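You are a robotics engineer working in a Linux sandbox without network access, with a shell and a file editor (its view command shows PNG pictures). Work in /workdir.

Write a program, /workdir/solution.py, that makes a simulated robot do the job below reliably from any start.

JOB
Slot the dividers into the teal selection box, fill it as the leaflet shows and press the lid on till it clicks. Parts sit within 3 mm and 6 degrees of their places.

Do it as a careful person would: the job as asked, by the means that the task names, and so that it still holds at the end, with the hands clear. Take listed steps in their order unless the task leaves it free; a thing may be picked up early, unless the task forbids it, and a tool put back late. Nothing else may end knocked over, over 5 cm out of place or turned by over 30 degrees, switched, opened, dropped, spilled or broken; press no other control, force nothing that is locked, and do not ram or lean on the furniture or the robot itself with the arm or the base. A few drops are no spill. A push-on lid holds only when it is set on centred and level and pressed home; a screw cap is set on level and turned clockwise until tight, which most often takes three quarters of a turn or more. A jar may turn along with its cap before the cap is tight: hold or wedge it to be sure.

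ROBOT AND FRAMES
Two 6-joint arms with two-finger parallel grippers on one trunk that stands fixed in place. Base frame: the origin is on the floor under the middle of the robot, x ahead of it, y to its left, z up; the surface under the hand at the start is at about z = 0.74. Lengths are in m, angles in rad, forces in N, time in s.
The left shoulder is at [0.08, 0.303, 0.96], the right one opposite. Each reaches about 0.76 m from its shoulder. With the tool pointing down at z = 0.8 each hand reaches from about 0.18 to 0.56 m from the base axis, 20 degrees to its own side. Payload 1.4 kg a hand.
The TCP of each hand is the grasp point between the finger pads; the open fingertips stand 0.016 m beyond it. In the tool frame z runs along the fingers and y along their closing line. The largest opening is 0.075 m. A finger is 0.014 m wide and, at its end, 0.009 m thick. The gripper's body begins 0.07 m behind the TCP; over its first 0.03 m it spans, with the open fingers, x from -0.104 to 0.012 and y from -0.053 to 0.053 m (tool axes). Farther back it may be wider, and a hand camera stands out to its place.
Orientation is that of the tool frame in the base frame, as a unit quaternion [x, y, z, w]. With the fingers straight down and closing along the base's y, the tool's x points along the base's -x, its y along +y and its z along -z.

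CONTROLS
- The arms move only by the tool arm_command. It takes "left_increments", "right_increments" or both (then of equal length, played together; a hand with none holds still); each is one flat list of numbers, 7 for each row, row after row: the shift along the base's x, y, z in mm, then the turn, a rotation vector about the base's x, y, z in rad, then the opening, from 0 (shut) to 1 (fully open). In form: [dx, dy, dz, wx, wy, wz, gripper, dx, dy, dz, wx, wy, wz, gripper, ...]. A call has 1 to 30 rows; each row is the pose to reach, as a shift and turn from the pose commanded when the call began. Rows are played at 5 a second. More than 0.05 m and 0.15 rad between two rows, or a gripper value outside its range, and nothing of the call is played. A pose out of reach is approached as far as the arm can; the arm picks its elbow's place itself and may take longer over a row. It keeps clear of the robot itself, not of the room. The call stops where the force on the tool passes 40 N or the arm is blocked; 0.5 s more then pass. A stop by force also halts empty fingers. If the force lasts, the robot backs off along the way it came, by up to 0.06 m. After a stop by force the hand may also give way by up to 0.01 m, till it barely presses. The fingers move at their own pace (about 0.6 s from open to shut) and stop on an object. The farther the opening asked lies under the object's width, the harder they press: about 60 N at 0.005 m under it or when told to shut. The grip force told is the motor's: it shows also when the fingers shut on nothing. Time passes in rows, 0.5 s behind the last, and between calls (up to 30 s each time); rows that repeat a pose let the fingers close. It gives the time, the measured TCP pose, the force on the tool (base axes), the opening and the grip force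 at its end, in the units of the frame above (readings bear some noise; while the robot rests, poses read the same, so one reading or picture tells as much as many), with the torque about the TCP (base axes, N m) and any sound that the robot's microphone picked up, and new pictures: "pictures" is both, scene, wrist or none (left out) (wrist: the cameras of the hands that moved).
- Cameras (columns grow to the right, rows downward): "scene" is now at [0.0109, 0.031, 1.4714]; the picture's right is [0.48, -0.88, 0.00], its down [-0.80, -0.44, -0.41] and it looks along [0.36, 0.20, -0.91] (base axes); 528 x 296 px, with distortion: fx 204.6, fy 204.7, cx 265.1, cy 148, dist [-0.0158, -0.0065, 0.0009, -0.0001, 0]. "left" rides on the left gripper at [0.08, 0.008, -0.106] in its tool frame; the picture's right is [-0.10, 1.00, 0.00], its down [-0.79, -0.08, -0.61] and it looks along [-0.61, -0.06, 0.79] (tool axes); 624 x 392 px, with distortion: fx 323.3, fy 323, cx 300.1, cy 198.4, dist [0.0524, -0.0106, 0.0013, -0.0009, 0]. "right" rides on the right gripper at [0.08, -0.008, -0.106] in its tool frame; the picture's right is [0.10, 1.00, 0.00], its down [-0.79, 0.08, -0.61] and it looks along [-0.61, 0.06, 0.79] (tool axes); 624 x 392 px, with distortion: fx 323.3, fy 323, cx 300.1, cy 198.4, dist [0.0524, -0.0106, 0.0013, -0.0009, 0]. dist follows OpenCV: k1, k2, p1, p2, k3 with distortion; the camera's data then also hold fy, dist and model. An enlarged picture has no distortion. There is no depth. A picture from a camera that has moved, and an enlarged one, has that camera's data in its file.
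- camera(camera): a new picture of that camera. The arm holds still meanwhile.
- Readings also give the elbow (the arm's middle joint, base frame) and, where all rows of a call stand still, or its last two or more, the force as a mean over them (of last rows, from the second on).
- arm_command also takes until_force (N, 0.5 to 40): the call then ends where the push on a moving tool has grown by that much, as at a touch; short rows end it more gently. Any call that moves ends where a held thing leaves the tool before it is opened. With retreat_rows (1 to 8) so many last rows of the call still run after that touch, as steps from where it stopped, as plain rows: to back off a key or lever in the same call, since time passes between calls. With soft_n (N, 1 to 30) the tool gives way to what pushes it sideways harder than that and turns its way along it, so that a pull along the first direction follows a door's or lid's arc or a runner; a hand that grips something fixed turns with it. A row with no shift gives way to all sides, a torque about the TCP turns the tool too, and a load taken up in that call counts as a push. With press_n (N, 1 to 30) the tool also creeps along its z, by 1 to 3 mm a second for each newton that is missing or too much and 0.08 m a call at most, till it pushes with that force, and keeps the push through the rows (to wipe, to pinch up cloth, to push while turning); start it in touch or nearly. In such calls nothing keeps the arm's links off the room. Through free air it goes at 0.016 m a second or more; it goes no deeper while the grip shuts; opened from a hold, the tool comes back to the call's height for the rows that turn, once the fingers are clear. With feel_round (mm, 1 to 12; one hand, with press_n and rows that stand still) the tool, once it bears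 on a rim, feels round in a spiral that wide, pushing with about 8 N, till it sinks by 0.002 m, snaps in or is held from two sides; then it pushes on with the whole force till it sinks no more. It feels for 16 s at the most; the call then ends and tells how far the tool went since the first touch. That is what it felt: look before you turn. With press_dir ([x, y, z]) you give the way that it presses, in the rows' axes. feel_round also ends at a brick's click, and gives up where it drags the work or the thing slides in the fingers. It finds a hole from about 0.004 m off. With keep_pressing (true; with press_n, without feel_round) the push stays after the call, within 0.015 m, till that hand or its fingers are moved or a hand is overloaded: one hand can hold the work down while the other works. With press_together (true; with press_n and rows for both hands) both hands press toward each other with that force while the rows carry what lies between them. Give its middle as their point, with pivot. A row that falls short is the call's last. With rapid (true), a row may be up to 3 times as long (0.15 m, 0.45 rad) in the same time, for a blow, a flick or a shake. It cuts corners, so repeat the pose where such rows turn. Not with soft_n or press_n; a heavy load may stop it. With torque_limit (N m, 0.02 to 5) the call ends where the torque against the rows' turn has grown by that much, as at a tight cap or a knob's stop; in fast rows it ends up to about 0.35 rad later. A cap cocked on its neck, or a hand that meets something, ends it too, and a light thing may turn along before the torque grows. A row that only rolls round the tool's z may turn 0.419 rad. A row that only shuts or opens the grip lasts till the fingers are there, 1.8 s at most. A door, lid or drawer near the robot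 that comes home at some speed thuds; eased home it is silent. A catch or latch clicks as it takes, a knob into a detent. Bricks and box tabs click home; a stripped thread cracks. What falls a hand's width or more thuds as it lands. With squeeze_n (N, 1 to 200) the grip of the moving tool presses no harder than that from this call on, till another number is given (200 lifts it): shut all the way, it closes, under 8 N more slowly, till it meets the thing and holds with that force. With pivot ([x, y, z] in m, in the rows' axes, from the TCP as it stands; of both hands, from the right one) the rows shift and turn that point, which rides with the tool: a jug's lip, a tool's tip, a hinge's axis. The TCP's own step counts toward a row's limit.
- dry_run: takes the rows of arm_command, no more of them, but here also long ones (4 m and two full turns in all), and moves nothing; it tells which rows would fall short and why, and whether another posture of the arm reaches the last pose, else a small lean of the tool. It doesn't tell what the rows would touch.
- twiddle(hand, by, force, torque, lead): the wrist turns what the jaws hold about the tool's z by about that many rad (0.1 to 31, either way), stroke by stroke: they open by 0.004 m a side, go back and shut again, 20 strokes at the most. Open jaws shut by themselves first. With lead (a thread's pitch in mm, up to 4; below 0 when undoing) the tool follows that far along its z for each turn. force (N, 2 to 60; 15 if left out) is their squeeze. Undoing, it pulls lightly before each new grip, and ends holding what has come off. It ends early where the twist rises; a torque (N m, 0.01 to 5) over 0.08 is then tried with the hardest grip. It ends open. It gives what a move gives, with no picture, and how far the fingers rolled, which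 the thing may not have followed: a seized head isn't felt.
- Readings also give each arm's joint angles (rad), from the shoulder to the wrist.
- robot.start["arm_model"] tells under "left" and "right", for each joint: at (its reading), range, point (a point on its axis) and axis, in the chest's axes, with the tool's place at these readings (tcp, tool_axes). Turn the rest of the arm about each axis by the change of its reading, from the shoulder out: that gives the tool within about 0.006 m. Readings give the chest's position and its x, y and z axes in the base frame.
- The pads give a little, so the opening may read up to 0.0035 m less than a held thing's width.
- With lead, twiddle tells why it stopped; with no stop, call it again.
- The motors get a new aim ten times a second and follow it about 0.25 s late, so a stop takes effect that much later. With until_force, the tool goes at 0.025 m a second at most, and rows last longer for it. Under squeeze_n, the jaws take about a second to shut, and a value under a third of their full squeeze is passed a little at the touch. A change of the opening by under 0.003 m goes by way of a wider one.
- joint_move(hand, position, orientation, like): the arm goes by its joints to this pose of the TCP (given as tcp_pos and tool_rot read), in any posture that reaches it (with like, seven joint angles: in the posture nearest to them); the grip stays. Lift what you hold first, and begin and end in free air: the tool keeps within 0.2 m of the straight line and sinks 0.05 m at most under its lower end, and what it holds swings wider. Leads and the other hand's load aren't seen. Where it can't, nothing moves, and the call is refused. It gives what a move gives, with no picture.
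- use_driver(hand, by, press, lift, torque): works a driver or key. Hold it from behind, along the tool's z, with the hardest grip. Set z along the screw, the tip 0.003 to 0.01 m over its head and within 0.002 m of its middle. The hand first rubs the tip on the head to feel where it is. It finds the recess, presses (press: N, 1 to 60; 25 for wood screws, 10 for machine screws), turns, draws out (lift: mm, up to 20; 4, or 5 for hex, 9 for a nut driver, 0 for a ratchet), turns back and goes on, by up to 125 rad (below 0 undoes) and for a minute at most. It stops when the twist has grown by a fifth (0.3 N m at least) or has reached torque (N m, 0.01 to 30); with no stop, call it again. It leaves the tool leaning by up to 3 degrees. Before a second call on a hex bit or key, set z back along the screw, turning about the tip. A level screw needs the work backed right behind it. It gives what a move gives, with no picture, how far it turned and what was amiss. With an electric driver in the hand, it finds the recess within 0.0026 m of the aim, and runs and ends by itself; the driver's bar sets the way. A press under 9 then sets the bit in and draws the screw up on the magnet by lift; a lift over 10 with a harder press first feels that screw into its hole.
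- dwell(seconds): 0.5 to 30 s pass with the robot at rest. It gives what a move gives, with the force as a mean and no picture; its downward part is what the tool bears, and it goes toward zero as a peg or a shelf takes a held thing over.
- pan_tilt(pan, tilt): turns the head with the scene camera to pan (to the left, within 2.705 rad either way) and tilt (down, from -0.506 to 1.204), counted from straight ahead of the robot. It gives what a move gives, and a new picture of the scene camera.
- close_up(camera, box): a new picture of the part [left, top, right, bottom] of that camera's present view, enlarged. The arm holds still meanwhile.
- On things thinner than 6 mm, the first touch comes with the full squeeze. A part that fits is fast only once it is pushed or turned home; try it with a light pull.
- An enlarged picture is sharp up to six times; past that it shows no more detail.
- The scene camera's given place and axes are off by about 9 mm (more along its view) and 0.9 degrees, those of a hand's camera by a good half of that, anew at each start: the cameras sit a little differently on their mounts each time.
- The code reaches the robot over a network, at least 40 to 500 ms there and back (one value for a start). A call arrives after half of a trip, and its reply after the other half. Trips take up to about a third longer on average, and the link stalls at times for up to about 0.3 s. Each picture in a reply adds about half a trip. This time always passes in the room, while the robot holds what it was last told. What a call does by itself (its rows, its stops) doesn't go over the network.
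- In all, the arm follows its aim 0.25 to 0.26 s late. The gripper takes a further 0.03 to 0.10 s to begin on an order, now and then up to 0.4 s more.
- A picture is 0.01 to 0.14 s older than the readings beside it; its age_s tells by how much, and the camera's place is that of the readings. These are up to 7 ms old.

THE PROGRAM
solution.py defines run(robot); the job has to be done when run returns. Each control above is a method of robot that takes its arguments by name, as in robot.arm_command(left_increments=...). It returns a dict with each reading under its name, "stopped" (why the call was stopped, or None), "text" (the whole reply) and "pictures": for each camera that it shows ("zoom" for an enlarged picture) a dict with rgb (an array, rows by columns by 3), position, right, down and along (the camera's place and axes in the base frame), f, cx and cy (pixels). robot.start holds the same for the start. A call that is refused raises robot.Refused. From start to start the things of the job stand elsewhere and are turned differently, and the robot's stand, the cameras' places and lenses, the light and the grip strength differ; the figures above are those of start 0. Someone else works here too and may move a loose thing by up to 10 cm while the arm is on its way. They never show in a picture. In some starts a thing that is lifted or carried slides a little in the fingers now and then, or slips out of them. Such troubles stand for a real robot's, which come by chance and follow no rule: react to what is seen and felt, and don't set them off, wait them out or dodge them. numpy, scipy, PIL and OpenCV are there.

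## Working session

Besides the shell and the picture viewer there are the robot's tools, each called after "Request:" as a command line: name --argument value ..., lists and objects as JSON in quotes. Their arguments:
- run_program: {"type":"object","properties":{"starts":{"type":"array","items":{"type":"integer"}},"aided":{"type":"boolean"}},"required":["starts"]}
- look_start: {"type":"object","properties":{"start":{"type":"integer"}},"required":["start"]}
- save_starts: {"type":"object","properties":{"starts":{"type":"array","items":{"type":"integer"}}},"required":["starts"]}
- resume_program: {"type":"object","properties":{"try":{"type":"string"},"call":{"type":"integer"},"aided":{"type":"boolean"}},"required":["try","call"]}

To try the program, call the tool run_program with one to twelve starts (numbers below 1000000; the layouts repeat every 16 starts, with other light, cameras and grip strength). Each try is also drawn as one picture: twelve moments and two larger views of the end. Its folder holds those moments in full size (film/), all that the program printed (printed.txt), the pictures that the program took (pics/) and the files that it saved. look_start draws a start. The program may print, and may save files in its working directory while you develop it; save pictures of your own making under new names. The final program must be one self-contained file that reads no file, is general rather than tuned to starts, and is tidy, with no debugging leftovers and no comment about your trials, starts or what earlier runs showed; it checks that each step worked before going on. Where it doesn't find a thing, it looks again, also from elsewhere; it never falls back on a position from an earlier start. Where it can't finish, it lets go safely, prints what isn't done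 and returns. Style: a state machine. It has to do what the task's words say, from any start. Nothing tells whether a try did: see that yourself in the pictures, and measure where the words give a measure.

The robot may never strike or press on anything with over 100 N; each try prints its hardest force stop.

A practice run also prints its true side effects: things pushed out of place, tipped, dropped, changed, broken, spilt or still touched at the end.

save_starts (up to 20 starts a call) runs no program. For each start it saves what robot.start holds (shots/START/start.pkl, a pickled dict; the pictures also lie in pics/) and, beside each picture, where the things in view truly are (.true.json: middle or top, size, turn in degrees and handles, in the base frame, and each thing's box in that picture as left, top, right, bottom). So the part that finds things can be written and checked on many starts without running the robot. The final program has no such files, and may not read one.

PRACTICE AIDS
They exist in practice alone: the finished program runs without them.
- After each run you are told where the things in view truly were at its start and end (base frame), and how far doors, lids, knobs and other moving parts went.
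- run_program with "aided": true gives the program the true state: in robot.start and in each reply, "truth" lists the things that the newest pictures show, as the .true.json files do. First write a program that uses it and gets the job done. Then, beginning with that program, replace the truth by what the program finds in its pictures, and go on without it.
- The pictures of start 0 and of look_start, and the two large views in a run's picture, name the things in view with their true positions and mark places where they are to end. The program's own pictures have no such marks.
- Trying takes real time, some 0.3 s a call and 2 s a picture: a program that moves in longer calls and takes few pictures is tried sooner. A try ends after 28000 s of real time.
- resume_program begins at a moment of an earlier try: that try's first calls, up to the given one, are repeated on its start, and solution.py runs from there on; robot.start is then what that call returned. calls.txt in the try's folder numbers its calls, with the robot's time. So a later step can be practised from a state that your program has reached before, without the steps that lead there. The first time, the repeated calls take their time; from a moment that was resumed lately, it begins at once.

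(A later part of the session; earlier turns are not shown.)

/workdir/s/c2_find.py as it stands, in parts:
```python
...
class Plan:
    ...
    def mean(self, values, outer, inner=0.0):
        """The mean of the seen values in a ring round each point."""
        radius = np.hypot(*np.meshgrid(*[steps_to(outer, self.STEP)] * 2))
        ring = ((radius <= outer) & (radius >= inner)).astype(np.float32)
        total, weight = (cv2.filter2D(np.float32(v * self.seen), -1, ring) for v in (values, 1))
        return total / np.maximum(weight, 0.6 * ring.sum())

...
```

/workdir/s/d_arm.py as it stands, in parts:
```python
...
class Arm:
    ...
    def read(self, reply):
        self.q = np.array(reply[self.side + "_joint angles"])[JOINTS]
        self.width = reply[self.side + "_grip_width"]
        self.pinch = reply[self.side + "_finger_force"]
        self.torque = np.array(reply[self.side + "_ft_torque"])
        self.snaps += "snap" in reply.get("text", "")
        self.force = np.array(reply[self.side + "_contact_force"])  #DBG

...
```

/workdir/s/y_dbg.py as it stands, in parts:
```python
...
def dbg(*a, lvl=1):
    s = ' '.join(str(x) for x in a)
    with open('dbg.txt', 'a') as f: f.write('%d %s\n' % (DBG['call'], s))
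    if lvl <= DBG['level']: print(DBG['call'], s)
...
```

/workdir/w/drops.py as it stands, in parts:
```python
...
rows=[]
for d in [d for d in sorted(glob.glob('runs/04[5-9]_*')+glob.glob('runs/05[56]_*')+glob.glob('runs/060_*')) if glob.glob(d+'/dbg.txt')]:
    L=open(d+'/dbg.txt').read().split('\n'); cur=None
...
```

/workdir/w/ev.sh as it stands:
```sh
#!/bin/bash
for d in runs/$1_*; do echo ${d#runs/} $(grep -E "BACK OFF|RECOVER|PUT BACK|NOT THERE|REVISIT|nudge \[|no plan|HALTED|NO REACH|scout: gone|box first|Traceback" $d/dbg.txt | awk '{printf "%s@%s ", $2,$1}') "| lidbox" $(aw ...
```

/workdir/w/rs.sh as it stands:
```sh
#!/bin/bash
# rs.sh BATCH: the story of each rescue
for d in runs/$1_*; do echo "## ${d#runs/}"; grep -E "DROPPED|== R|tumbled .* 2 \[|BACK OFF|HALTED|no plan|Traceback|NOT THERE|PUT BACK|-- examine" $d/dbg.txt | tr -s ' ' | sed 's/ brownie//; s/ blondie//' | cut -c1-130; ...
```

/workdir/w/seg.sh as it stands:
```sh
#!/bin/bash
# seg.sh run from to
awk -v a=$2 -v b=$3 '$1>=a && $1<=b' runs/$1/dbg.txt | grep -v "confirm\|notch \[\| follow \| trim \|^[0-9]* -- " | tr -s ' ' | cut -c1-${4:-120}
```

Request:
run_program --starts '[296,297,298,299,320,321,322,323,332,333,334,335]'

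```text
start 296: the program ran to its end; ended at 927 s after 614 calls; force stops 0; side effects: none; picture: runs/069_start296/film.png
truly, at the start (base frame, m): cream divider middle [0.209, -0.256, 0.759], turned -89.0 degrees; cream divider middle [0.242, -0.255, 0.759], turned -89.0 degrees; cream divider middle [0.275, -0.255, 0.759], turned -89.0 degrees; cream divider middle [0.308, -0.254, 0.759], turned -89.0 degrees; raspberry brownie middle [0.325, 0.152, 0.759], turned -92.0 degrees; toffee brownie middle [0.349, 0.277, 0.759], turned 94.0 degrees; toffee brownie middle [0.413, 0.287, 0.759], turned -94.0 degrees; toffee brownie middle [0.504, 0.29, 0.759], turned 147.0 degrees; toffee brownie middle [0.483, 0.21, 0.759], turned -92.0 degrees; pistachio blondie middle [0.308, 0.219, 0.759], turned 3.0 degrees; pistachio blondie middle [0.407, 0.216, 0.759], turned -94.0 degrees; pistachio blondie middle [0.409, 0.131, 0.759], turned 13.0 degrees; pistachio blondie middle [0.477, 0.139, 0.759], turned -92.0 degrees; clear lid middle [0.461, -0.258, 0.756], turned -86.0 degrees; teal selection box middle [0.29, -0.015, 0.765], turned -90.0 degrees; divider rack middle [0.258, -0.255, 0.748], turned -89.0 degrees
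truly, at the end (base frame, m): cream divider middle [0.262, -0.016, 0.761], turned 90.0 degrees; cream divider middle [0.315, -0.016, 0.761], turned -90.0 degrees; cream divider middle [0.289, 0.011, 0.761], turned 0.0 degrees; cream divider middle [0.289, -0.042, 0.761], turned 0.0 degrees; raspberry brownie middle [0.288, -0.015, 0.765], turned -90.0 degrees; toffee brownie middle [0.288, 0.037, 0.765], turned 90.0 degrees; toffee brownie middle [0.341, -0.016, 0.765], turned -90.0 degrees; toffee brownie middle [0.236, -0.016, 0.765], turned 90.0 degrees; toffee brownie middle [0.289, -0.066, 0.765], turned -90.0 degrees; pistachio blondie middle [0.341, -0.068, 0.765], turned 0.0 degrees; pistachio blondie middle [0.341, 0.036, 0.765], turned -90.0 degrees; pistachio blondie middle [0.237, -0.069, 0.765], turned 0.0 degrees; pistachio blondie middle [0.237, 0.038, 0.765], turned -90.0 degrees; clear lid middle [0.289, -0.016, 0.793], turned -90.0 degrees; orange tip cover middle [0.309, 0.51, 0.761], turned -90.0 degrees; pink tip cover middle [0.246, 0.51, 0.761], turned -90.0 degrees
The box is filled and its lid is on.

start 297: the program ran to its end; ended at 926 s after 463 calls; force stops 0; side effects: none; picture: runs/069_start297/film.png
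truly, at the start (base frame, m): 
truly, at the end (base frame, m): cream divider middle [0.415, -0.017, 0.761], turned -90.0 degrees; cream divider middle [0.363, -0.016, 0.761], turned -90.0 degrees; cream divider middle [0.389, 0.01, 0.761], turned 180.0 degrees; cream divider middle [0.389, -0.043, 0.761], turned 180.0 degrees; raspberry brownie middle [0.39, -0.016, 0.765], turned -90.0 degrees; toffee brownie middle [0.336, -0.017, 0.765], turned -90.0 degrees; toffee brownie middle [0.441, -0.016, 0.765], turned -90.0 degrees; toffee brownie middle [0.389, 0.037, 0.765], turned -180.0 degrees; toffee brownie middle [0.389, -0.069, 0.765], turned -90.0 degrees; pistachio blondie middle [0.338, 0.035, 0.765], turned -90.0 degrees; pistachio blondie middle [0.442, 0.037, 0.765], turned -90.0 degrees; pistachio blondie middle [0.442, -0.068, 0.765], turned -179.0 degrees; pistachio blondie middle [0.336, -0.068, 0.765], turned -90.0 degrees; clear lid middle [0.389, -0.016, 0.793], turned 90.0 degrees; pink tip cover middle [0.346, 0.51, 0.761], turned -90.0 degrees; orange tip cover middle [0.409, 0.51, 0.761], turned -90.0 degrees
The box is filled and its lid is on.

start 298: the program ran to its end; ended at 940 s after 640 calls; force stops 0; side effects: none; picture: runs/069_start298/film.png
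truly, at the start (base frame, m): cream divider middle [0.29, -0.237, 0.759], turned -94.0 degrees; cream divider middle [0.323, -0.239, 0.759], turned -94.0 degrees; cream divider middle [0.356, -0.241, 0.759], turned -94.0 degrees; cream divider middle [0.389, -0.244, 0.759], turned -94.0 degrees; raspberry brownie middle [0.391, 0.245, 0.759], turned -73.0 degrees; toffee brownie middle [0.322, 0.392, 0.759], turned -74.0 degrees; toffee brownie middle [0.394, 0.418, 0.759], turned -69.0 degrees; toffee brownie middle [0.483, 0.446, 0.759], turned 51.0 degrees; toffee brownie middle [0.497, 0.372, 0.759], turned -58.0 degrees; pistachio blondie middle [0.346, 0.325, 0.759], turned -74.0 degrees; pistachio blondie middle [0.418, 0.351, 0.759], turned -69.0 degrees; pistachio blondie middle [0.442, 0.284, 0.759], turned -72.0 degrees; pistachio blondie middle [0.513, 0.309, 0.759], turned -67.0 degrees; clear lid middle [0.515, -0.195, 0.756], turned -89.0 degrees; brownie tray middle [0.418, 0.351, 0.745], turned -70.0 degrees; teal selection box middle [0.39, 0.035, 0.765], turned -90.0 degrees
truly, at the end (base frame, m): cream divider middle [0.364, 0.036, 0.761], turned -90.0 degrees; cream divider middle [0.417, 0.036, 0.761], turned -90.0 degrees; cream divider middle [0.391, 0.062, 0.761], turned 180.0 degrees; cream divider middle [0.39, 0.01, 0.761], turned 180.0 degrees; raspberry brownie middle [0.389, 0.036, 0.765], turned -90.0 degrees; toffee brownie middle [0.391, -0.015, 0.765], turned -90.0 degrees; toffee brownie middle [0.442, 0.036, 0.765], turned -90.0 degrees; toffee brownie middle [0.389, 0.087, 0.765], turned 0.0 degrees; toffee brownie middle [0.337, 0.036, 0.765], turned 0.0 degrees; pistachio blondie middle [0.338, -0.016, 0.765], turned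 -90.0 degrees; pistachio blondie middle [0.337, 0.089, 0.765], turned -90.0 degrees; pistachio blondie middle [0.441, -0.016, 0.765], turned -90.0 degrees; pistachio blondie middle [0.443, 0.088, 0.765], turned -90.0 degrees; clear lid middle [0.39, 0.036, 0.793], turned -90.0 degrees; pink tip cover middle [0.346, 0.56, 0.761], turned -90.0 degrees; orange tip cover middle [0.409, 0.56, 0.761], turned -90.0 degrees
The box is filled and its lid is on.

start 299: the program ran to its end; ended at 809 s after 557 calls; force stops 0; side effects: none; picture: runs/069_start299/film.png
truly, at the start (base frame, m): cream divider middle [0.293, -0.303, 0.759], turned -77.0 degrees; cream divider middle [0.325, -0.296, 0.759], turned -77.0 degrees; cream divider middle [0.358, -0.288, 0.759], turned -77.0 degrees; cream divider middle [0.39, -0.281, 0.759], turned -77.0 degrees; raspberry brownie middle [0.39, 0.164, 0.759], turned -85.0 degrees; toffee brownie middle [0.386, 0.306, 0.759], turned -92.0 degrees; toffee brownie middle [0.449, 0.298, 0.759], turned -20.0 degrees; toffee brownie middle [0.537, 0.324, 0.759], turned -151.0 degrees; toffee brownie middle [0.522, 0.237, 0.759], turned 169.0 degrees; pistachio blondie middle [0.388, 0.235, 0.759], turned -92.0 degrees; pistachio blondie middle [0.464, 0.237, 0.759], turned -87.0 degrees; pistachio blondie middle [0.475, 0.159, 0.759], turned -92.0 degrees; pistachio blondie middle [0.542, 0.169, 0.759], turned -85.0 degrees; clear lid middle [0.518, -0.321, 0.756], turned -89.0 degrees; brownie tray middle [0.464, 0.237, 0.745], turned -88.0 degrees; teal selection box middle [0.39, -0.065, 0.765], turned -90.0 degrees
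truly, at the end (base frame, m): cream divider middle [0.363, -0.065, 0.761], turned -90.0 degrees; cream divider middle [0.416, -0.064, 0.761], turned -90.0 degrees; cream divider middle [0.39, -0.091, 0.761], turned 0.0 degrees; cream divider middle [0.389, -0.038, 0.761], turned 0.0 degrees; raspberry brownie middle [0.389, -0.064, 0.765], turned -89.0 degrees; toffee brownie middle [0.39, -0.117, 0.765], turned -89.0 degrees; toffee brownie middle [0.338, -0.065, 0.765], turned 1.0 degrees; toffee brownie middle [0.389, -0.014, 0.765], turned 91.0 degrees; toffee brownie middle [0.443, -0.064, 0.765], turned -179.0 degrees; pistachio blondie middle [0.338, -0.118, 0.765], turned -89.0 degrees; pistachio blondie middle [0.442, -0.013, 0.765], turned -90.0 degrees; pistachio blondie middle [0.441, -0.117, 0.765], turned -90.0 degrees; pistachio blondie middle [0.338, -0.013, 0.765], turned -180.0 degrees; clear lid middle [0.39, -0.065, 0.793], turned -90.0 degrees; pink tip cover middle [0.346, 0.46, 0.761], turned -90.0 degrees; orange tip cover middle [0.409, 0.46, 0.761], turned -90.0 degrees
The box is filled and its lid is on.

start 320: the program ran to its end; ended at 791 s after 504 calls; force stops 0; side effects: none; picture: runs/069_start320/film.png
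truly, at the start (base frame, m): 
truly, at the end (base frame, m): cream divider middle [0.264, 0.085, 0.761], turned -90.0 degrees; cream divider middle [0.317, 0.086, 0.761], turned -90.0 degrees; cream divider middle [0.29, 0.111, 0.761], turned 0.0 degrees; cream divider middle [0.291, 0.059, 0.761], turned -179.0 degrees; raspberry brownie middle [0.29, 0.086, 0.765], turned 0.0 degrees; toffee brownie middle [0.29, 0.138, 0.765], turned -180.0 degrees; toffee brownie middle [0.342, 0.085, 0.765], turned -90.0 degrees; toffee brownie middle [0.238, 0.085, 0.765], turned -90.0 degrees; toffee brownie middle [0.289, 0.034, 0.765], turned -90.0 degrees; pistachio blondie middle [0.238, 0.033, 0.765], turned -90.0 degrees; pistachio blondie middle [0.237, 0.138, 0.765], turned -89.0 degrees; pistachio blondie middle [0.343, 0.137, 0.765], turned -90.0 degrees; pistachio blondie middle [0.342, 0.034, 0.765], turned -90.0 degrees; clear lid middle [0.29, 0.085, 0.793], turned 0.0 degrees; orange tip cover middle [0.309, 0.61, 0.761], turned -90.0 degrees; pink tip cover middle [0.246, 0.61, 0.761], turned -90.0 degrees
The box is filled and its lid is on.

start 321: the program ran to its end; ended at 1165 s after 590 calls; force stops 0; side effects: none; picture: runs/069_start321/film.png
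truly, at the start (base frame, m): cream divider middle [0.285, -0.28, 0.759], turned -89.0 degrees; cream divider middle [0.318, -0.279, 0.759], turned -89.0 degrees; cream divider middle [0.351, -0.279, 0.759], turned -89.0 degrees; cream divider middle [0.384, -0.278, 0.759], turned -89.0 degrees; raspberry brownie middle [0.369, 0.183, 0.759], turned -102.0 degrees; toffee brownie middle [0.407, 0.32, 0.759], turned -109.0 degrees; toffee brownie middle [0.474, 0.29, 0.759], turned -138.0 degrees; toffee brownie middle [0.553, 0.28, 0.759], turned -107.0 degrees; toffee brownie middle [0.535, 0.212, 0.759], turned -102.0 degrees; pistachio blondie middle [0.388, 0.252, 0.759], turned -109.0 degrees; pistachio blondie middle [0.461, 0.232, 0.759], turned -104.0 degrees; pistachio blondie middle [0.443, 0.163, 0.759], turned -107.0 degrees; pistachio blondie middle [0.516, 0.143, 0.759], turned -102.0 degrees; clear lid middle [0.52, -0.245, 0.756], turned -165.0 degrees; brownie tray middle [0.461, 0.232, 0.745], turned -105.0 degrees; teal selection box middle [0.39, -0.015, 0.765], turned -90.0 degrees
truly, at the end (base frame, m): cream divider middle [0.363, -0.016, 0.761], turned -90.0 degrees; cream divider middle [0.416, -0.016, 0.761], turned -90.0 degrees; cream divider middle [0.39, -0.042, 0.761], turned 0.0 degrees; cream divider middle [0.389, 0.011, 0.761], turned 0.0 degrees; raspberry brownie middle [0.389, -0.016, 0.765], turned -90.0 degrees; toffee brownie middle [0.337, -0.015, 0.765], turned -90.0 degrees; toffee brownie middle [0.39, -0.068, 0.765], turned 180.0 degrees; toffee brownie middle [0.389, 0.036, 0.765], turned -92.0 degrees; toffee brownie middle [0.442, -0.015, 0.765], turned -90.0 degrees; pistachio blondie middle [0.337, 0.039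, 0.765], turned -90.0 degrees; pistachio blondie middle [0.442, 0.036, 0.765], turned -90.0 degrees; pistachio blondie middle [0.337, -0.067, 0.765], turned -90.0 degrees; pistachio blondie middle [0.441, -0.067, 0.765], turned -90.0 degrees; clear lid middle [0.39, -0.016, 0.793], turned -180.0 degrees; pink tip cover middle [0.346, 0.51, 0.761], turned -90.0 degrees; orange tip cover middle [0.409, 0.51, 0.761], turned -90.0 degrees
The box is filled and its lid is on.

start 322: the program ran to its end; ended at 1026 s after 626 calls; force stops 0; side effects: none; picture: runs/069_start322/film.png
truly, at the start (base frame, m): cream divider middle [0.233, -0.203, 0.759], turned -77.0 degrees; cream divider middle [0.266, -0.195, 0.759], turned -77.0 degrees; cream divider middle [0.298, -0.188, 0.759], turned -77.0 degrees; cream divider middle [0.33, -0.18, 0.759], turned -77.0 degrees; raspberry brownie middle [0.301, 0.283, 0.759], turned 165.0 degrees; toffee brownie middle [0.344, 0.434, 0.759], turned -114.0 degrees; toffee brownie middle [0.415, 0.408, 0.759], turned -109.0 degrees; toffee brownie middle [0.487, 0.381, 0.759], turned -112.0 degrees; toffee brownie middle [0.462, 0.315, 0.759], turned -107.0 degrees; pistachio blondie middle [0.307, 0.356, 0.759], turned -74.0 degrees; pistachio blondie middle [0.396, 0.353, 0.759], turned 171.0 degrees; pistachio blondie middle [0.366, 0.274, 0.759], turned -112.0 degrees; pistachio blondie middle [0.438, 0.248, 0.759], turned -107.0 degrees; clear lid middle [0.463, -0.215, 0.756], turned 5.0 degrees; teal selection box middle [0.34, 0.035, 0.765], turned -90.0 degrees; brownie tray middle [0.391, 0.341, 0.745], turned -110.0 degrees
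truly, at the end (base frame, m): cream divider middle [0.312, 0.035, 0.761], turned 90.0 degrees; cream divider middle [0.366, 0.035, 0.761], turned -90.0 degrees; cream divider middle [0.339, 0.008, 0.761], turned 0.0 degrees; cream divider middle [0.339, 0.061, 0.761], turned 0.0 degrees; raspberry brownie middle [0.338, 0.034, 0.765], turned 180.0 degrees; toffee brownie middle [0.286, 0.035, 0.765], turned -90.0 degrees; toffee brownie middle [0.339, 0.086, 0.765], turned 90.0 degrees; toffee brownie middle [0.39, 0.036, 0.765], turned -90.0 degrees; toffee brownie middle [0.339, -0.018, 0.765], turned -90.0 degrees; pistachio blondie middle [0.287, 0.087, 0.765], turned -90.0 degrees; pistachio blondie middle [0.392, 0.087, 0.765], turned 180.0 degrees; pistachio blondie middle [0.288, -0.017, 0.765], turned -90.0 degrees; pistachio blondie middle [0.391, -0.018, 0.765], turned -91.0 degrees; clear lid middle [0.339, 0.035, 0.793], turned 0.0 degrees; pink tip cover middle [0.296, 0.56, 0.761], turned -90.0 degrees; orange tip cover middle [0.359, 0.56, 0.761], turned -90.0 degrees
The box is filled and its lid is on.

start 323: the program ran to its end; ended at 1014 s after 585 calls; force stops 0; side effects: none; picture: runs/069_start323/film.png
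truly, at the start (base frame, m): 
truly, at the end (base frame, m): cream divider middle [0.313, -0.016, 0.761], turned -90.0 degrees; cream divider middle [0.365, -0.016, 0.761], turned -90.0 degrees; cream divider middle [0.339, -0.042, 0.761], turned 0.0 degrees; cream divider middle [0.339, 0.011, 0.761], turned 0.0 degrees; raspberry brownie middle [0.339, -0.017, 0.765], turned 90.0 degrees; toffee brownie middle [0.39, -0.015, 0.765], turned -90.0 degrees; toffee brownie middle [0.338, 0.037, 0.765], turned 180.0 degrees; toffee brownie middle [0.339, -0.067, 0.765], turned -90.0 degrees; toffee brownie middle [0.286, -0.016, 0.765], turned 0.0 degrees; pistachio blondie middle [0.391, 0.037, 0.765], turned -90.0 degrees; pistachio blondie middle [0.391, -0.068, 0.765], turned -90.0 degrees; pistachio blondie middle [0.286, -0.068, 0.765], turned -180.0 degrees; pistachio blondie middle [0.286, 0.037, 0.765], turned 0.0 degrees; clear lid middle [0.339, -0.016, 0.793], turned -90.0 degrees; pink tip cover middle [0.296, 0.51, 0.761], turned -90.0 degrees; orange tip cover middle [0.359, 0.51, 0.761], turned -90.0 degrees
The box is filled and its lid is on.

start 332: the program ran to its end; ended at 1125 s after 758 calls; force stops 0; side effects: none; picture: runs/069_start332/film.png
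truly, at the start (base frame, m): 
truly, at the end (base frame, m): cream divider middle [0.312, -0.016, 0.761], turned -90.0 degrees; cream divider middle [0.365, -0.016, 0.761], turned -90.0 degrees; cream divider middle [0.339, 0.01, 0.761], turned 180.0 degrees; cream divider middle [0.339, -0.043, 0.761], turned 180.0 degrees; raspberry brownie middle [0.338, -0.016, 0.765], turned 90.0 degrees; toffee brownie middle [0.339, -0.068, 0.765], turned -90.0 degrees; toffee brownie middle [0.391, -0.016, 0.765], turned -90.0 degrees; toffee brownie middle [0.339, 0.037, 0.765], turned -90.0 degrees; toffee brownie middle [0.286, -0.016, 0.765], turned 0.0 degrees; pistachio blondie middle [0.287, -0.067, 0.765], turned -90.0 degrees; pistachio blondie middle [0.391, 0.037, 0.765], turned -90.0 degrees; pistachio blondie middle [0.391, -0.067, 0.765], turned -90.0 degrees; pistachio blondie middle [0.287, 0.035, 0.765], turned 180.0 degrees; clear lid middle [0.339, -0.016, 0.793], turned -90.0 degrees; pink tip cover middle [0.296, 0.51, 0.761], turned -90.0 degrees; orange tip cover middle [0.359, 0.51, 0.761], turned -90.0 degrees
The box is filled and its lid is on.

start 333: the program ran to its end; ended at 934 s after 581 calls; force stops 0; side effects: none; picture: runs/069_start333/film.png
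truly, at the start (base frame, m): 
truly, at the end (base frame, m): cream divider middle [0.364, -0.114, 0.761], turned -90.0 degrees; cream divider middle [0.417, -0.114, 0.761], turned -90.0 degrees; cream divider middle [0.391, -0.141, 0.761], turned 0.0 degrees; cream divider middle [0.39, -0.088, 0.761], turned 0.0 degrees; raspberry brownie middle [0.39, -0.114, 0.765], turned 0.0 degrees; toffee brownie middle [0.337, -0.114, 0.765], turned 180.0 degrees; toffee brownie middle [0.442, -0.114, 0.765], turned -90.0 degrees; toffee brownie middle [0.39, -0.063, 0.765], turned 0.0 degrees; toffee brownie middle [0.391, -0.167, 0.765], turned -91.0 degrees; pistachio blondie middle [0.442, -0.166, 0.765], turned -180.0 degrees; pistachio blondie middle [0.338, -0.062, 0.765], turned -90.0 degrees; pistachio blondie middle [0.338, -0.167, 0.765], turned -90.0 degrees; pistachio blondie middle [0.441, -0.061, 0.765], turned -91.0 degrees; clear lid middle [0.39, -0.114, 0.793], turned -90.0 degrees; pink tip cover middle [0.346, 0.41, 0.761], turned -90.0 degrees; white screw ring middle [0.346, 0.47, 0.753], turned -90.0 degrees
The box is filled and its lid is on.

start 334: the program ran to its end; ended at 860 s after 571 calls; force stops 0; side effects: none; picture: runs/069_start334/film.png
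truly, at the start (base frame, m): 
truly, at the end (base frame, m): cream divider middle [0.363, -0.114, 0.761], turned -90.0 degrees; cream divider middle [0.416, -0.114, 0.761], turned -90.0 degrees; cream divider middle [0.389, -0.088, 0.761], turned 180.0 degrees; cream divider middle [0.389, -0.141, 0.761], turned 180.0 degrees; raspberry brownie middle [0.388, -0.116, 0.765], turned -91.0 degrees; toffee brownie middle [0.389, -0.063, 0.765], turned 180.0 degrees; toffee brownie middle [0.39, -0.167, 0.765], turned -90.0 degrees; toffee brownie middle [0.335, -0.115, 0.765], turned 180.0 degrees; toffee brownie middle [0.442, -0.116, 0.765], turned 180.0 degrees; pistachio blondie middle [0.441, -0.168, 0.765], turned -91.0 degrees; pistachio blondie middle [0.338, -0.063, 0.765], turned -90.0 degrees; pistachio blondie middle [0.337, -0.165, 0.765], turned -90.0 degrees; pistachio blondie middle [0.442, -0.063, 0.765], turned -90.0 degrees; clear lid middle [0.39, -0.114, 0.793], turned 90.0 degrees; pink tip cover middle [0.346, 0.41, 0.761], turned -90.0 degrees; white screw ring middle [0.346, 0.47, 0.753], turned -90.0 degrees
The box is filled and its lid is on.

start 335: the program ran to its end; ended at 877 s after 553 calls; force stops 0; side effects: none; picture: runs/069_start335/film.png
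truly, at the start (base frame, m): 
truly, at the end (base frame, m): cream divider middle [0.417, 0.086, 0.761], turned -90.0 degrees; cream divider middle [0.364, 0.086, 0.761], turned -90.0 degrees; cream divider middle [0.391, 0.059, 0.761], turned 180.0 degrees; cream divider middle [0.391, 0.112, 0.761], turned 180.0 degrees; raspberry brownie middle [0.39, 0.085, 0.765], turned -90.0 degrees; toffee brownie middle [0.39, 0.035, 0.765], turned -90.0 degrees; toffee brownie middle [0.442, 0.085, 0.765], turned -90.0 degrees; toffee brownie middle [0.391, 0.137, 0.765], turned -90.0 degrees; toffee brownie middle [0.338, 0.086, 0.765], turned -90.0 degrees; pistachio blondie middle [0.338, 0.034, 0.765], turned -90.0 degrees; pistachio blondie middle [0.442, 0.137, 0.765], turned -90.0 degrees; pistachio blondie middle [0.443, 0.033, 0.765], turned -90.0 degrees; pistachio blondie middle [0.339, 0.138, 0.765], turned -90.0 degrees; clear lid middle [0.391, 0.086, 0.793], turned -180.0 degrees; pink tip cover middle [0.346, 0.61, 0.761], turned -90.0 degrees; orange tip cover middle [0.409, 0.61, 0.761], turned -90.0 degrees
The box is filled and its lid is on.
```

```bash
cd /workdir && w/ev.sh 069; w/rs.sh 069 | grep -v "^##\|BACK OFF"
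```

```text
069_start296 RECOVER@82 BACK@373 HALTED@399 RECOVER@399 HALTED@489 RECOVER@489 nudge@569 | lidbox 0.52 0.44 0.82 0.52
069_start297 nudge@328 | lidbox 0.99 1.00 0.96
069_start298 nudge@366 RECOVER@480 PUT@484 RECOVER@608 | lidbox 1.00 1.00 1.00 1.00 1.00 0.99 1.00 1.00 1.00
069_start299 nudge@259 nudge@272 REVISIT@497 nudge@504 nudge@515 | lidbox 1.00 1.00 0.98
069_start320 nudge@234 RECOVER@271 BACK@298 REVISIT@470 | lidbox 0.62 0.85 0.69
069_start321 HALTED@302 RECOVER@302 REVISIT@406 nudge@414 REVISIT@545 | lidbox 0.96 0.92 0.97 0.93
069_start322 nudge@239 nudge@253 nudge@416 nudge@429 nudge@444 REVISIT@547 REVISIT@553 nudge@561 nudge@575 REVISIT@585 | lidbox 0.94 1.00 0.99 1.00
069_start323 nudge@213 HALTED@247 RECOVER@247 nudge@291 REVISIT@384 BACK@392 REVISIT@529 | lidbox 0.96 1.00 0.99 1.00 0.99
069_start332 HALTED@313 RECOVER@313 HALTED@363 RECOVER@363 nudge@426 REVISIT@438 scout:@445 HALTED@515 RECOVER@515 nudge@568 REVISIT@697 | lidbox 0.95 0.81 0.88 0.90 0.89 0.99
069_start333 RECOVER@215 nudge@246 nudge@259 RECOVER@363 nudge@482 nudge@495 nudge@506 | lidbox 0.99 0.99 0.99 0.99 0.97
069_start334 RECOVER@358 nudge@443 | lidbox 0.97 1.00 0.95
069_start335 BACK@161 no@163 RECOVER@203 nudge@437 REVISIT@490 nudge@497 RECOVER@522 | lidbox 0.86 0.89 0.89 0.88 0.98 0.96
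399 HALTED in carry stopped in row 12 (left hand): the held thing left the tool; the commanded pose is now the measured one
489 HALTED in grasp stopped in row 9 (left hand): the held thing left the tool; the commanded pose is now the measured one
484 PUT BACK
302 HALTED in grasp stopped in row 9 (left hand): the held thing left the tool; the commanded pose is now the measured one
402 -- examine
406 tumbled toffee 2 [402.6 66.8 769. ] tilt 3 merit 3.3
247 HALTED in grasp stopped in row 9 (left hand): the held thing left the tool; the commanded pose is now the measured one
380 -- examine
384 tumbled toffee 2 [339.7 34.2 769.8] tilt 10 merit 2.8
313 HALTED in carry stopped in row 11 (left hand): the held thing left the tool; the commanded pose is now the measured one
363 HALTED in grasp stopped in row 6 (left hand): the held thing left the tool; the commanded pose is now the measured one
434 -- examine
438 tumbled toffee 2 [272.9 -13.2 764.2] tilt 2 merit 2.6
467 tumbled toffee 2 [473.9 247.6 762.9] tilt 85 merit 2.8
467 == R toffee ('left', 'T cost 1.5 lying -1.48 pitch 0.7>-0.6 yaw 1.3>1.6 tilt -0.18 depth -15 pick 1.1 roll -0.00')
515 HALTED in grasp stopped in row 9 (left hand): the held thing left the tool; the commanded pose is now the measured one
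163 no plan for raspberry 0
```

```bash
cd /workdir && for s in 321 334; do echo $s; grep -E "placed|REVISIT|nudge \[" runs/069_start$s/dbg.txt | grep -v notch | tr -s ' ' | cut -c1-110; done
```

```text
321
215 placed raspber [0. 0.] world [-0.5 0. ] -0.3 deg share 1.00
246 placed toffee [ 0. -52.3] world [0.3 0.5] -0.4 deg share 0.99
289 placed toffee [52.3 0. ] world [-0.2 0.4] -0.0 deg share 1.00
357 placed toffee [-52.3 0. ] world [-0.5 0.8] -0.3 deg share 1.00
402 placed toffee [ 0. 52.3] world [-3.2 1.1] -0.9 deg share 0.62
406 REVISIT
410 placed toffee [ 0. 52.3] world [-3.2 0.9] 2.6 deg share 0.62
414 nudge [ 1.3 2. 4.9 9. -8.9 4. ] [ 1.6 -0.5 4.8]
423 placed toffee [ 0. 52.3] world [0.2 0.1] -2.0 deg share 0.90
452 placed pistach [ 52.3 -52.3] world [0.4 1. ] -0.3 deg share 1.00
473 placed pistach [-52.3 -52.3] world [1.1 0.8] -0.1 deg share 0.85
518 placed pistach [52.3 52.3] world [ 0.8 -1. ] -0.0 deg share 0.83
542 placed pistach [-52.3 52.3] world [0.4 0.9] 0.3 deg share 1.00
545 placed raspber [0. 0.] world [-0.6 -0. ] -0.4 deg share 0.99
545 placed toffee [ 0. -52.3] world [-0.3 -0.5] -0.5 deg share 0.78
545 placed toffee [52.3 0. ] world [-0. 0.3] -0.2 deg share 1.00
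545 placed toffee [-52.3 0. ] world [-1. 0.2] -0.4 deg share 0.94
545 placed toffee [ 0. 52.3] world [ 0.5 -0.3] -1.2 deg share 0.61
545 placed pistach [ 52.3 -52.3] world [-0.1 1.1] -0.1 deg share 1.00
545 placed pistach [-52.3 -52.3] world [0.4 1. ] -0.3 deg share 1.00
545 placed pistach [52.3 52.3] world [ 0.3 -0. ] 0.3 deg share 1.00
545 placed pistach [-52.3 52.3] world [0.1 2.5] 0.0 deg share 1.00
545 REVISIT
548 placed pistach [-52.3 52.3] world [-0. 0.7] 0.1 deg share 1.00
587 placed lid [0. 0.] world [0. 0.] 0.0 deg share 0.88
590 placed lid [0. 0.] world [-0.3 -0.2] -0.0 deg share 1.00
334
216 placed raspber [0. 0.] world [-1. -1.] -0.1 deg share 1.00
254 placed toffee [ 0. -52.3] world [0.7 0.4] 0.2 deg share 0.89
294 placed toffee [52.3 0. ] world [-0.5 -0.6] -0.1 deg share 0.88
322 placed toffee [-52.3 0. ] world [-1.6 -0.7] -0.2 deg share 0.81
381 placed toffee [ 0. 52.3] world [-0.3 -1.3] -0.1 deg share 0.81
412 placed pistach [ 52.3 -52.3] world [-0.8 -0.1] -0.6 deg share 0.92
439 placed pistach [-52.3 -52.3] world [0.5 1.8] 0.5 deg share 1.00
443 nudge [ 1. 1.3 6.7 6.1 -5.6 1.7] [ 1.7 -1. 4.3]
450 placed pistach [-52.3 -52.3] world [0.5 0.5] 0.6 deg share 1.00
503 placed pistach [52.3 52.3] world [-0.1 -1.1] 0.0 deg share 1.00
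538 placed pistach [-52.3 52.3] world [ 0.3 -1.3] 0.0 deg share 0.94
541 placed raspber [0. 0.] world [ 0.7 -1.9] -0.2 deg share 0.78
541 placed toffee [ 0. -52.3] world [ 0.1 -0.7] 0.1 deg share 0.67
541 placed toffee [52.3 0. ] world [-0.8 -1.4] 0.1 deg share 0.86
541 placed toffee [-52.3 0. ] world [-1.6 -1.2] -1.2 deg share 0.74
541 placed toffee [ 0. 52.3] world [ 0.7 -0.8] 0.0 deg share 0.54
541 placed pistach [ 52.3 -52.3] world [-0.9 -1.2] -0.9 deg share 1.00
541 placed pistach [-52.3 -52.3] world [0.3 0.9] 0.5 deg share 1.00
541 placed pistach [52.3 52.3] world [-0.2 -1.3] 0.0 deg share 1.00
541 placed pistach [-52.3 52.3] world [ 0.1 -1.6] 0.0 deg share 1.00
568 placed lid [0. 0.] world [0.1 0.2] 0.0 deg share 1.00
571 placed lid [0. 0.] world [-0.6 0.1] 0.0 deg share 1.00
```

```bash
cd /workdir && cat > w/acc.py <<'P'
import re,numpy as np
T={296:"262 -16 315 -16 289 11 289 -42|288 -15 288 37 341 -16 236 -16 289 -66 341 -68 341 36 237 -69 237 38|289 -16",
297:"415 -17 363 -16 389 10 389 -43|390 -16 336 -17 441 -16 389 37 389 -69 338 35 442 37 442 -68 336 -68|389 -16",
298:"364 36 417 36 391 62 390 10|389 36 391 -15 442 36 389 87 337 36 338 -16 337 89 441 -16 443 88|390 36",
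299:"363 -65 416 -64 390 -91 389 -38|389 -64 390 -117 338 -65 389 -14 443 -64 338 -118 442 -13 441 -117 338 -13|390 -65",
320:"264 85 317 86 290 111 291 59|290 86 290 138 342 85 238 85 289 34 238 33 237 138 343 137 342 34|290 85",
321:"363 -16 416 -16 390 -42 389 11|389 -16 337 -15 390 -68 389 36 442 -15 337 39 442 36 337 -67 441 -67|390 -16",
322:"312 35 366 35 339 8 339 61|338 34 286 35 339 86 390 36 339 -18 287 87 392 87 288 -17 391 -18|339 35",
323:"313 -16 365 -16 339 -42 339 11|339 -17 390 -15 338 37 339 -67 286 -16 391 37 391 -68 286 -68 286 37|339 -16",
332:"312 -16 365 -16 339 10 339 -43|338 -16 339 -68 391 -16 339 37 286 -16 287 -67 391 37 391 -67 287 35|339 -16",
333:"364 -114 417 -114 391 -141 390 -88|390 -114 337 -114 442 -114 390 -63 391 -167 442 -166 338 -62 338 -167 441 -61|390 -114",
334:"363 -114 416 -114 389 -88 389 -141|388 -116 389 -63 390 -167 335 -115 442 -116 441 -168 338 -63 337 -165 442 -63|390 -114",
335:"417 86 364 86 391 59 391 112|390 85 390 35 442 85 391 137 338 86 338 34 442 137 443 33 339 138|391 86"}
rows=[]
for s,t in T.items():
    d,b,l=[np.array(x.split(),float).reshape(-1,2) for x in t.split('|')]
    c=np.r_[d,l].mean(0); rel=b-c; cell=np.round(rel/52.3); err=rel-cell*52.3
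    L=open('runs/069_start%d/dbg.txt'%s).read().split('\n'); state=None; M={}
    for ln in L:
        m=re.match(r'\d+ -- (\w+)',ln)
        if m: state=m[1]
        m=re.match(r'(\d+) placed (?:rasp|toff|pist)\w* +\[(.*?)\] world \[(.*?)\].*share ([\d.]+)',ln)
        if m: M.setdefault(tuple(np.round(np.array(m[2].split(),float)/52.3).astype(int)),[]).append((state,np.array(m[3].split(),float),float(m[4])))
    for k,e in zip(cell.astype(int),err):
        ms=M[tuple(k)]; hand=[m for m in ms if m[0]=='inspect'][-1]; head=[m for m in ms if m[0]=='audit'][-1]
        moved=ms[-1][0]=='inspect' and ms[-2][0]=='inspect'
        rows.append((s,*k,*e,*hand[1],hand[2],*head[1],head[2],moved))
R=np.array(rows,float); e=R[:,3:5]; hand=R[:,5:7]; head=R[:,8:10]; ok=R[:,11]==0
n=lambda a:np.linalg.norm(a,axis=1)
print('true rms',np.sqrt((e**2).mean(0)),'sorted',np.round(np.sort(n(e))[-10:],1))
print('hand err',(hand-e).mean(0),(hand-e).std(0),np.round(np.sort(n(hand-e))[-6:],1))
print('head err',(head-e)[ok].mean(0),(head-e)[ok].std(0),np.round(np.sort(n(head-e)[ok])[-6:],1))
for w in (0.3,0.5,0.7):
    m=(w*head+(1-w)*hand-e)[ok]; print(w,m.std(0),np.round(np.sort(n(m))[-6:],1))
for r in R[np.argsort(-n(e))[:10]]: print(np.round(r,1).tolist())
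for lo,hi in ((0,.7),(.7,.9),(.9,1.1)):
    s=ok&(R[:,10]>=lo)&(R[:,10]<hi); print('head share',lo,s.sum(),np.sqrt(((head-e)[s]**2).mean(0)))
    s=(R[:,7]>=lo)&(R[:,7]<hi); print('hand share',lo,s.sum(),np.sqrt(((hand-e)[s]**2).mean(0)) if s.any() else '')
P
python3 w/acc.py
```

```text
true rms [0.73282811 0.85526691] sorted [1.8 1.8 1.8 1.8 1.9 1.9 2.1 2.2 2.3 2.5]
hand err [ 0.11296296 -0.06759259] [0.55077262 0.56056002] [1.4 1.5 1.7 1.8 1.8 1.9]
head err [ 0.29047619 -0.07047619] [0.86250177 0.40471596] [2.1 2.1 2.2 2.5 2.5 2.9]
0.3 [0.54605491 0.47414681] [1.2 1.3 1.3 1.3 1.3 1.3]
0.5 [0.60021538 0.4311152 ] [1.3 1.3 1.4 1.5 1.6 1.8]
0.7 [0.68888092 0.40511957] [1.6 1.6 1.7 1.8 2.  2.2]
[321.0, -1.0, 1.0, -0.3, 2.5, -0.0, 0.7, 1.0, 0.1, 2.5, 1.0, 0.0]
[334.0, 0.0, 0.0, -1.4, -1.8, -1.0, -1.0, 1.0, 0.7, -1.9, 0.8, 0.0]
[334.0, -1.0, 0.0, -2.1, -0.8, -1.6, -0.7, 0.8, -1.6, -1.2, 0.7, 0.0]
[296.0, 0.0, -1.0, 0.2, 2.1, -0.3, 1.6, 0.9, -0.9, 1.7, 1.0, 0.0]
[333.0, 1.0, 1.0, -1.7, 0.9, -1.5, 1.3, 1.0, -1.6, 1.1, 1.0, 0.0]
[298.0, 0.0, 1.0, -1.4, -1.3, -0.8, -1.0, 1.0, 1.5, -1.3, 0.7, 0.0]
[334.0, 1.0, 0.0, 0.3, -1.8, -0.5, -0.6, 0.9, -0.8, -1.4, 0.9, 0.0]
[299.0, 0.0, 1.0, -0.6, -1.7, -0.2, -0.8, 0.8, 0.9, -0.7, 0.6, 0.0]
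[320.0, 0.0, -1.0, -1.4, 1.1, -1.3, 0.5, 1.0, -1.6, 0.5, 1.0, 0.0]
[322.0, 1.0, 0.0, -1.3, 1.2, -1.1, 1.0, 1.0, -1.4, 1.9, 1.0, 1.0]
head share 0 11 [1.39218599 0.4926736 ]
hand share 0 1 [0.8 0.6]
head share 0.7 24 [1.41774469 0.37472212]
hand share 0.7 21 [0.79192352 0.63882332]
head share 0.9 70 [0.49871263 0.40848151]
hand share 0.9 86 [0.48620505 0.54452881]
```

```bash
cd /workdir && sed -i "s#glob.glob('runs/060_\*')#glob.glob('runs/06[0349]_*')#" w/drops.py && python3 w/drops.py; for e in "296 82" "298 480" "298 608" "320 271" "333 215" "333 363" "334 358" "335 203" "335 522"; do set -- $e; echo "# $1"; w/seg.sh 069_start$1 $(($2-4)) $2 110 | grep -v " box \|  !"; done
```

```text
fudgy 414
   30 34 41 drops 0
   34 35 106 drops 4
   35 36 215 drops 5
   36 36.5 13 drops 0
   36.5 37.5 29 drops 2
   37.5 38.4 6 drops 2
   38.4 41 4 drops 2
      045_start201 183 0.3 [(39.7, 0.4), (34.8, 2.6), (34.8, 3.1)] 31.8@195 0.9
      045_start212 200 0.0 [(39.0, 3.7), (34.5, 2.6), (34.5, 3.3)] 32.0@213 -1.5
      045_start221 165 0.0 [(37.6, 2.7), (37.5, 0.9)] 32.0@180 -1.8
      049_start241 240 0.3 [(39.7, 1.4), (36.9, 0.9), (36.9, 1.3)] 31.6@251 1.5
      049_start241 289 0.3 [(40.1, 0.1), (37.3, 1.0), (37.3, 1.1)] 30.0@304 1.
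      049_start247 158 0.3 [(37.7, 0.9), (37.7, 0.8)] 35.3@173 0.7
      056_start261 223 0.0 [(41.3, 0.0), (35.4, 2.8), (35.4, 2.4)] 32.8@236 -0.4
      056_start271 215 0.0 [(39.6, 4.3), (35.2, 2.0), (35.2, 3.0)] 33.0@226 -0.5
      060_start275 182 0.0 [(39.8, 0.1), (37.1, 1.0), (37.1, 0.8), (37.0, 3.5), (37.0, 1.7), (38.8, 0.8), (38.8, 1.0), (38.8, 1.1), (38.8, 0.9), (38.8, 1.0), (38.8, 1.4), (38.8, 1.3)] 31.0@206 1.
      064_start205 232 0.6 [(39.5, 2.2), (35.6, 3.1), (35.6, 2.5)] 32.9@247 -2.1
      064_start207 198 0.0 [(39.9, 1.1), (36.9, 1.6), (36.9, 1.3), (34.5, 3.4), (34.6, 2.5)] 32.4@214 -0.2
      069_start321 289 0.0 [(39.5, 4.6), (34.8, 3.2), (34.8, 3.5)] 32.7@302 -0.3
      069_start332 299 0.0 [(39.7, 5.9), (35.1, 2.4), (35.1, 2.3)] 32.0@313 -1.
      069_start332 328 0.0 [(39.2, 4.0), (38.7, 1.2), (38.7, 1.0), (38.7, 1.0), (38.7, 1.2), (38.7, 1.4), (38.7, 1.1), (38.0, 1.3), (38.0, 1.1), (37.1, 1.5), (37.1, 1.2), (38.9, 1.5), (39.4, 1.1), (39.4, 1.5), (39.4, 0.7), (39.4, 1.4), (39.4, 0.9), (39.4, 1.2)] 31.7@363 -10.4
      069_start332 502 0.0 [(39.8, 2.4), (35.1, 2.6), (35.1, 3.1)] 32.8@515 1.2
cakey 306
   30 38 16 drops 0
   38 38.5 79 drops 3
   38.5 39 72 drops 3
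   39 39.35 125 drops 2
   39.35 39.8 14 drops 0
   39.8 43 0 drops 0
      049_start236 427 0.0 [(38.9, 4.5), (38.5, 4.3)] 10.3@442 -0.5
      049_start244 370 0.2 [(39.4, 6.7), (38.7, 3.6), (38.7, 3.6)] 23.0@381 -0.3
      056_start266 404 0.0 [(40.0, 0.2), (38.2, 6.0), (38.2, 5.7)] 23.0@417 -1.2
      060_start277 389 0.2 [(39.8, 1.1), (37.8, 5.8), (38.2, 5.6)] 22.5@403 -0.4
      060_start283 455 0.0 [(39.9, 4.0), (39.5, 1.8), (38.7, 3.9), (38.7, 3.0)] 33.0@473 2.7
      063_start201 451 0.2 [(39.8, 0.2), (39.1, 2.2), (39.1, 1.7)] 24.0@463 0.6
      069_start296 386 0.1 [(40.1, 0.3), (38.2, 4.8), (38.2, 5.1)] 23.0@399 0.
      069_start296 478 0.0 [(39.5, 0.2), (39.2, 2.0)] 21.1@489 -0.5
# 296
80 thread [-0.4 0.2 24. 3.4 0.7 5.1]
82 lowered [-0.7 0.7 12.1 -3.4 2. 6.3] [-0.3 -2.2 11.3]
82 RECOVER 1.7 [317.6 -20.3 794.9]
# 298
480 held still share 0.15 of 0.93 w 38.9 f 2.1
480 lowered [-0.3 0.9 1.2 6.8 7.5 2.1] [ 1.3 0.3 -1.4]
480 RECOVER 38.9 [446.5 77.1 805.3]
# 298
606 lid trimmed [ 0.9 -0. 12.8 -9.9 2. -2.5]
608 pressed [ 1.7 4. 5.1 11.9 -10.9 6.1] [ 0.3 0.6 23.9] False
608 RECOVER 26.0 [390.6 32.4 816.6]
# 320
269 held still share 1.00 of 0.98 w 34.7 f 2.3
269 align [-0.5 0.2 0. -1.4 1.7 0.1]
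271 held still share 0.35 of 0.98 w 34.7 f 2.7
271 lowered [-0.2 -0.3 1.1 -1.4 0.5 1. ] [1.4 0.4 2.6]
271 RECOVER 34.7 [346.1 84.9 793.1]
# 333
215 held still share 0.83 of 0.71 w 35.4 f 2.2
215 lowered [ 4.3 2.6 1.6 8.7 -24. 0.9] [ 4. -4.3 1. ]
215 RECOVER 35.4 [ 401.6 -163.5 792.9]
# 333
363 held still share 0.04 of 0.93 w 35.3 f 2.5
363 lowered [ 0.9 -1.3 0.8 -12.4 -6.2 -2.5] [-0.5 -0.1 -0.2]
363 RECOVER 35.3 [397.6 -58.6 793.2]
# 334
355 held still share 0.54 of 0.88 w 35.4 f 2.4
355 lowered [ 1.4 -1.2 2. -1.8 -5.3 -0.3] [ 1.9 -1.7 0.2]
358 held still share 0.33 of 0.88 w 35.4 f 2.4
358 lowered [ 0.5 0.1 1.8 4.7 0. -1.1] [-1.1 2.1 -1. ]
358 RECOVER 35.4 [371.9 -62.7 794.3]
# 335
201 held still share 1.00 of 0.93 w 35.8 f 2.0
201 align [ 1.4 0.3 -5.4 -3.5 -8.3 -3. ]
203 held still share 0.22 of 0.93 w 36.1 f 2.0
203 lowered [-1.8 -3.3 -2. -7.9 7.6 2.9] [0.5 0.7 5.3]
203 RECOVER 36.1 [388.1 97.4 795. ]
# 335
518 seek held [-1.2 0. 0.6 -0.2 -3. -0. ] share 1.00 n 22 w 26.0
520 seek held [-0.2 -0. 0.1 -0.2 1.4 0. ] share 1.00 n 22 w 26.0
520 square lid 0.5 deg, 32.5
522 seek held [-0. -0. 0.1 -2.4 0.5 -0. ] share 1.00 n 22 w 26.0
522 align [-5. 5.7 -6.7 16. 18. 4.5]
522 RECOVER 26.0 [385.7 73.3 823.7]
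```

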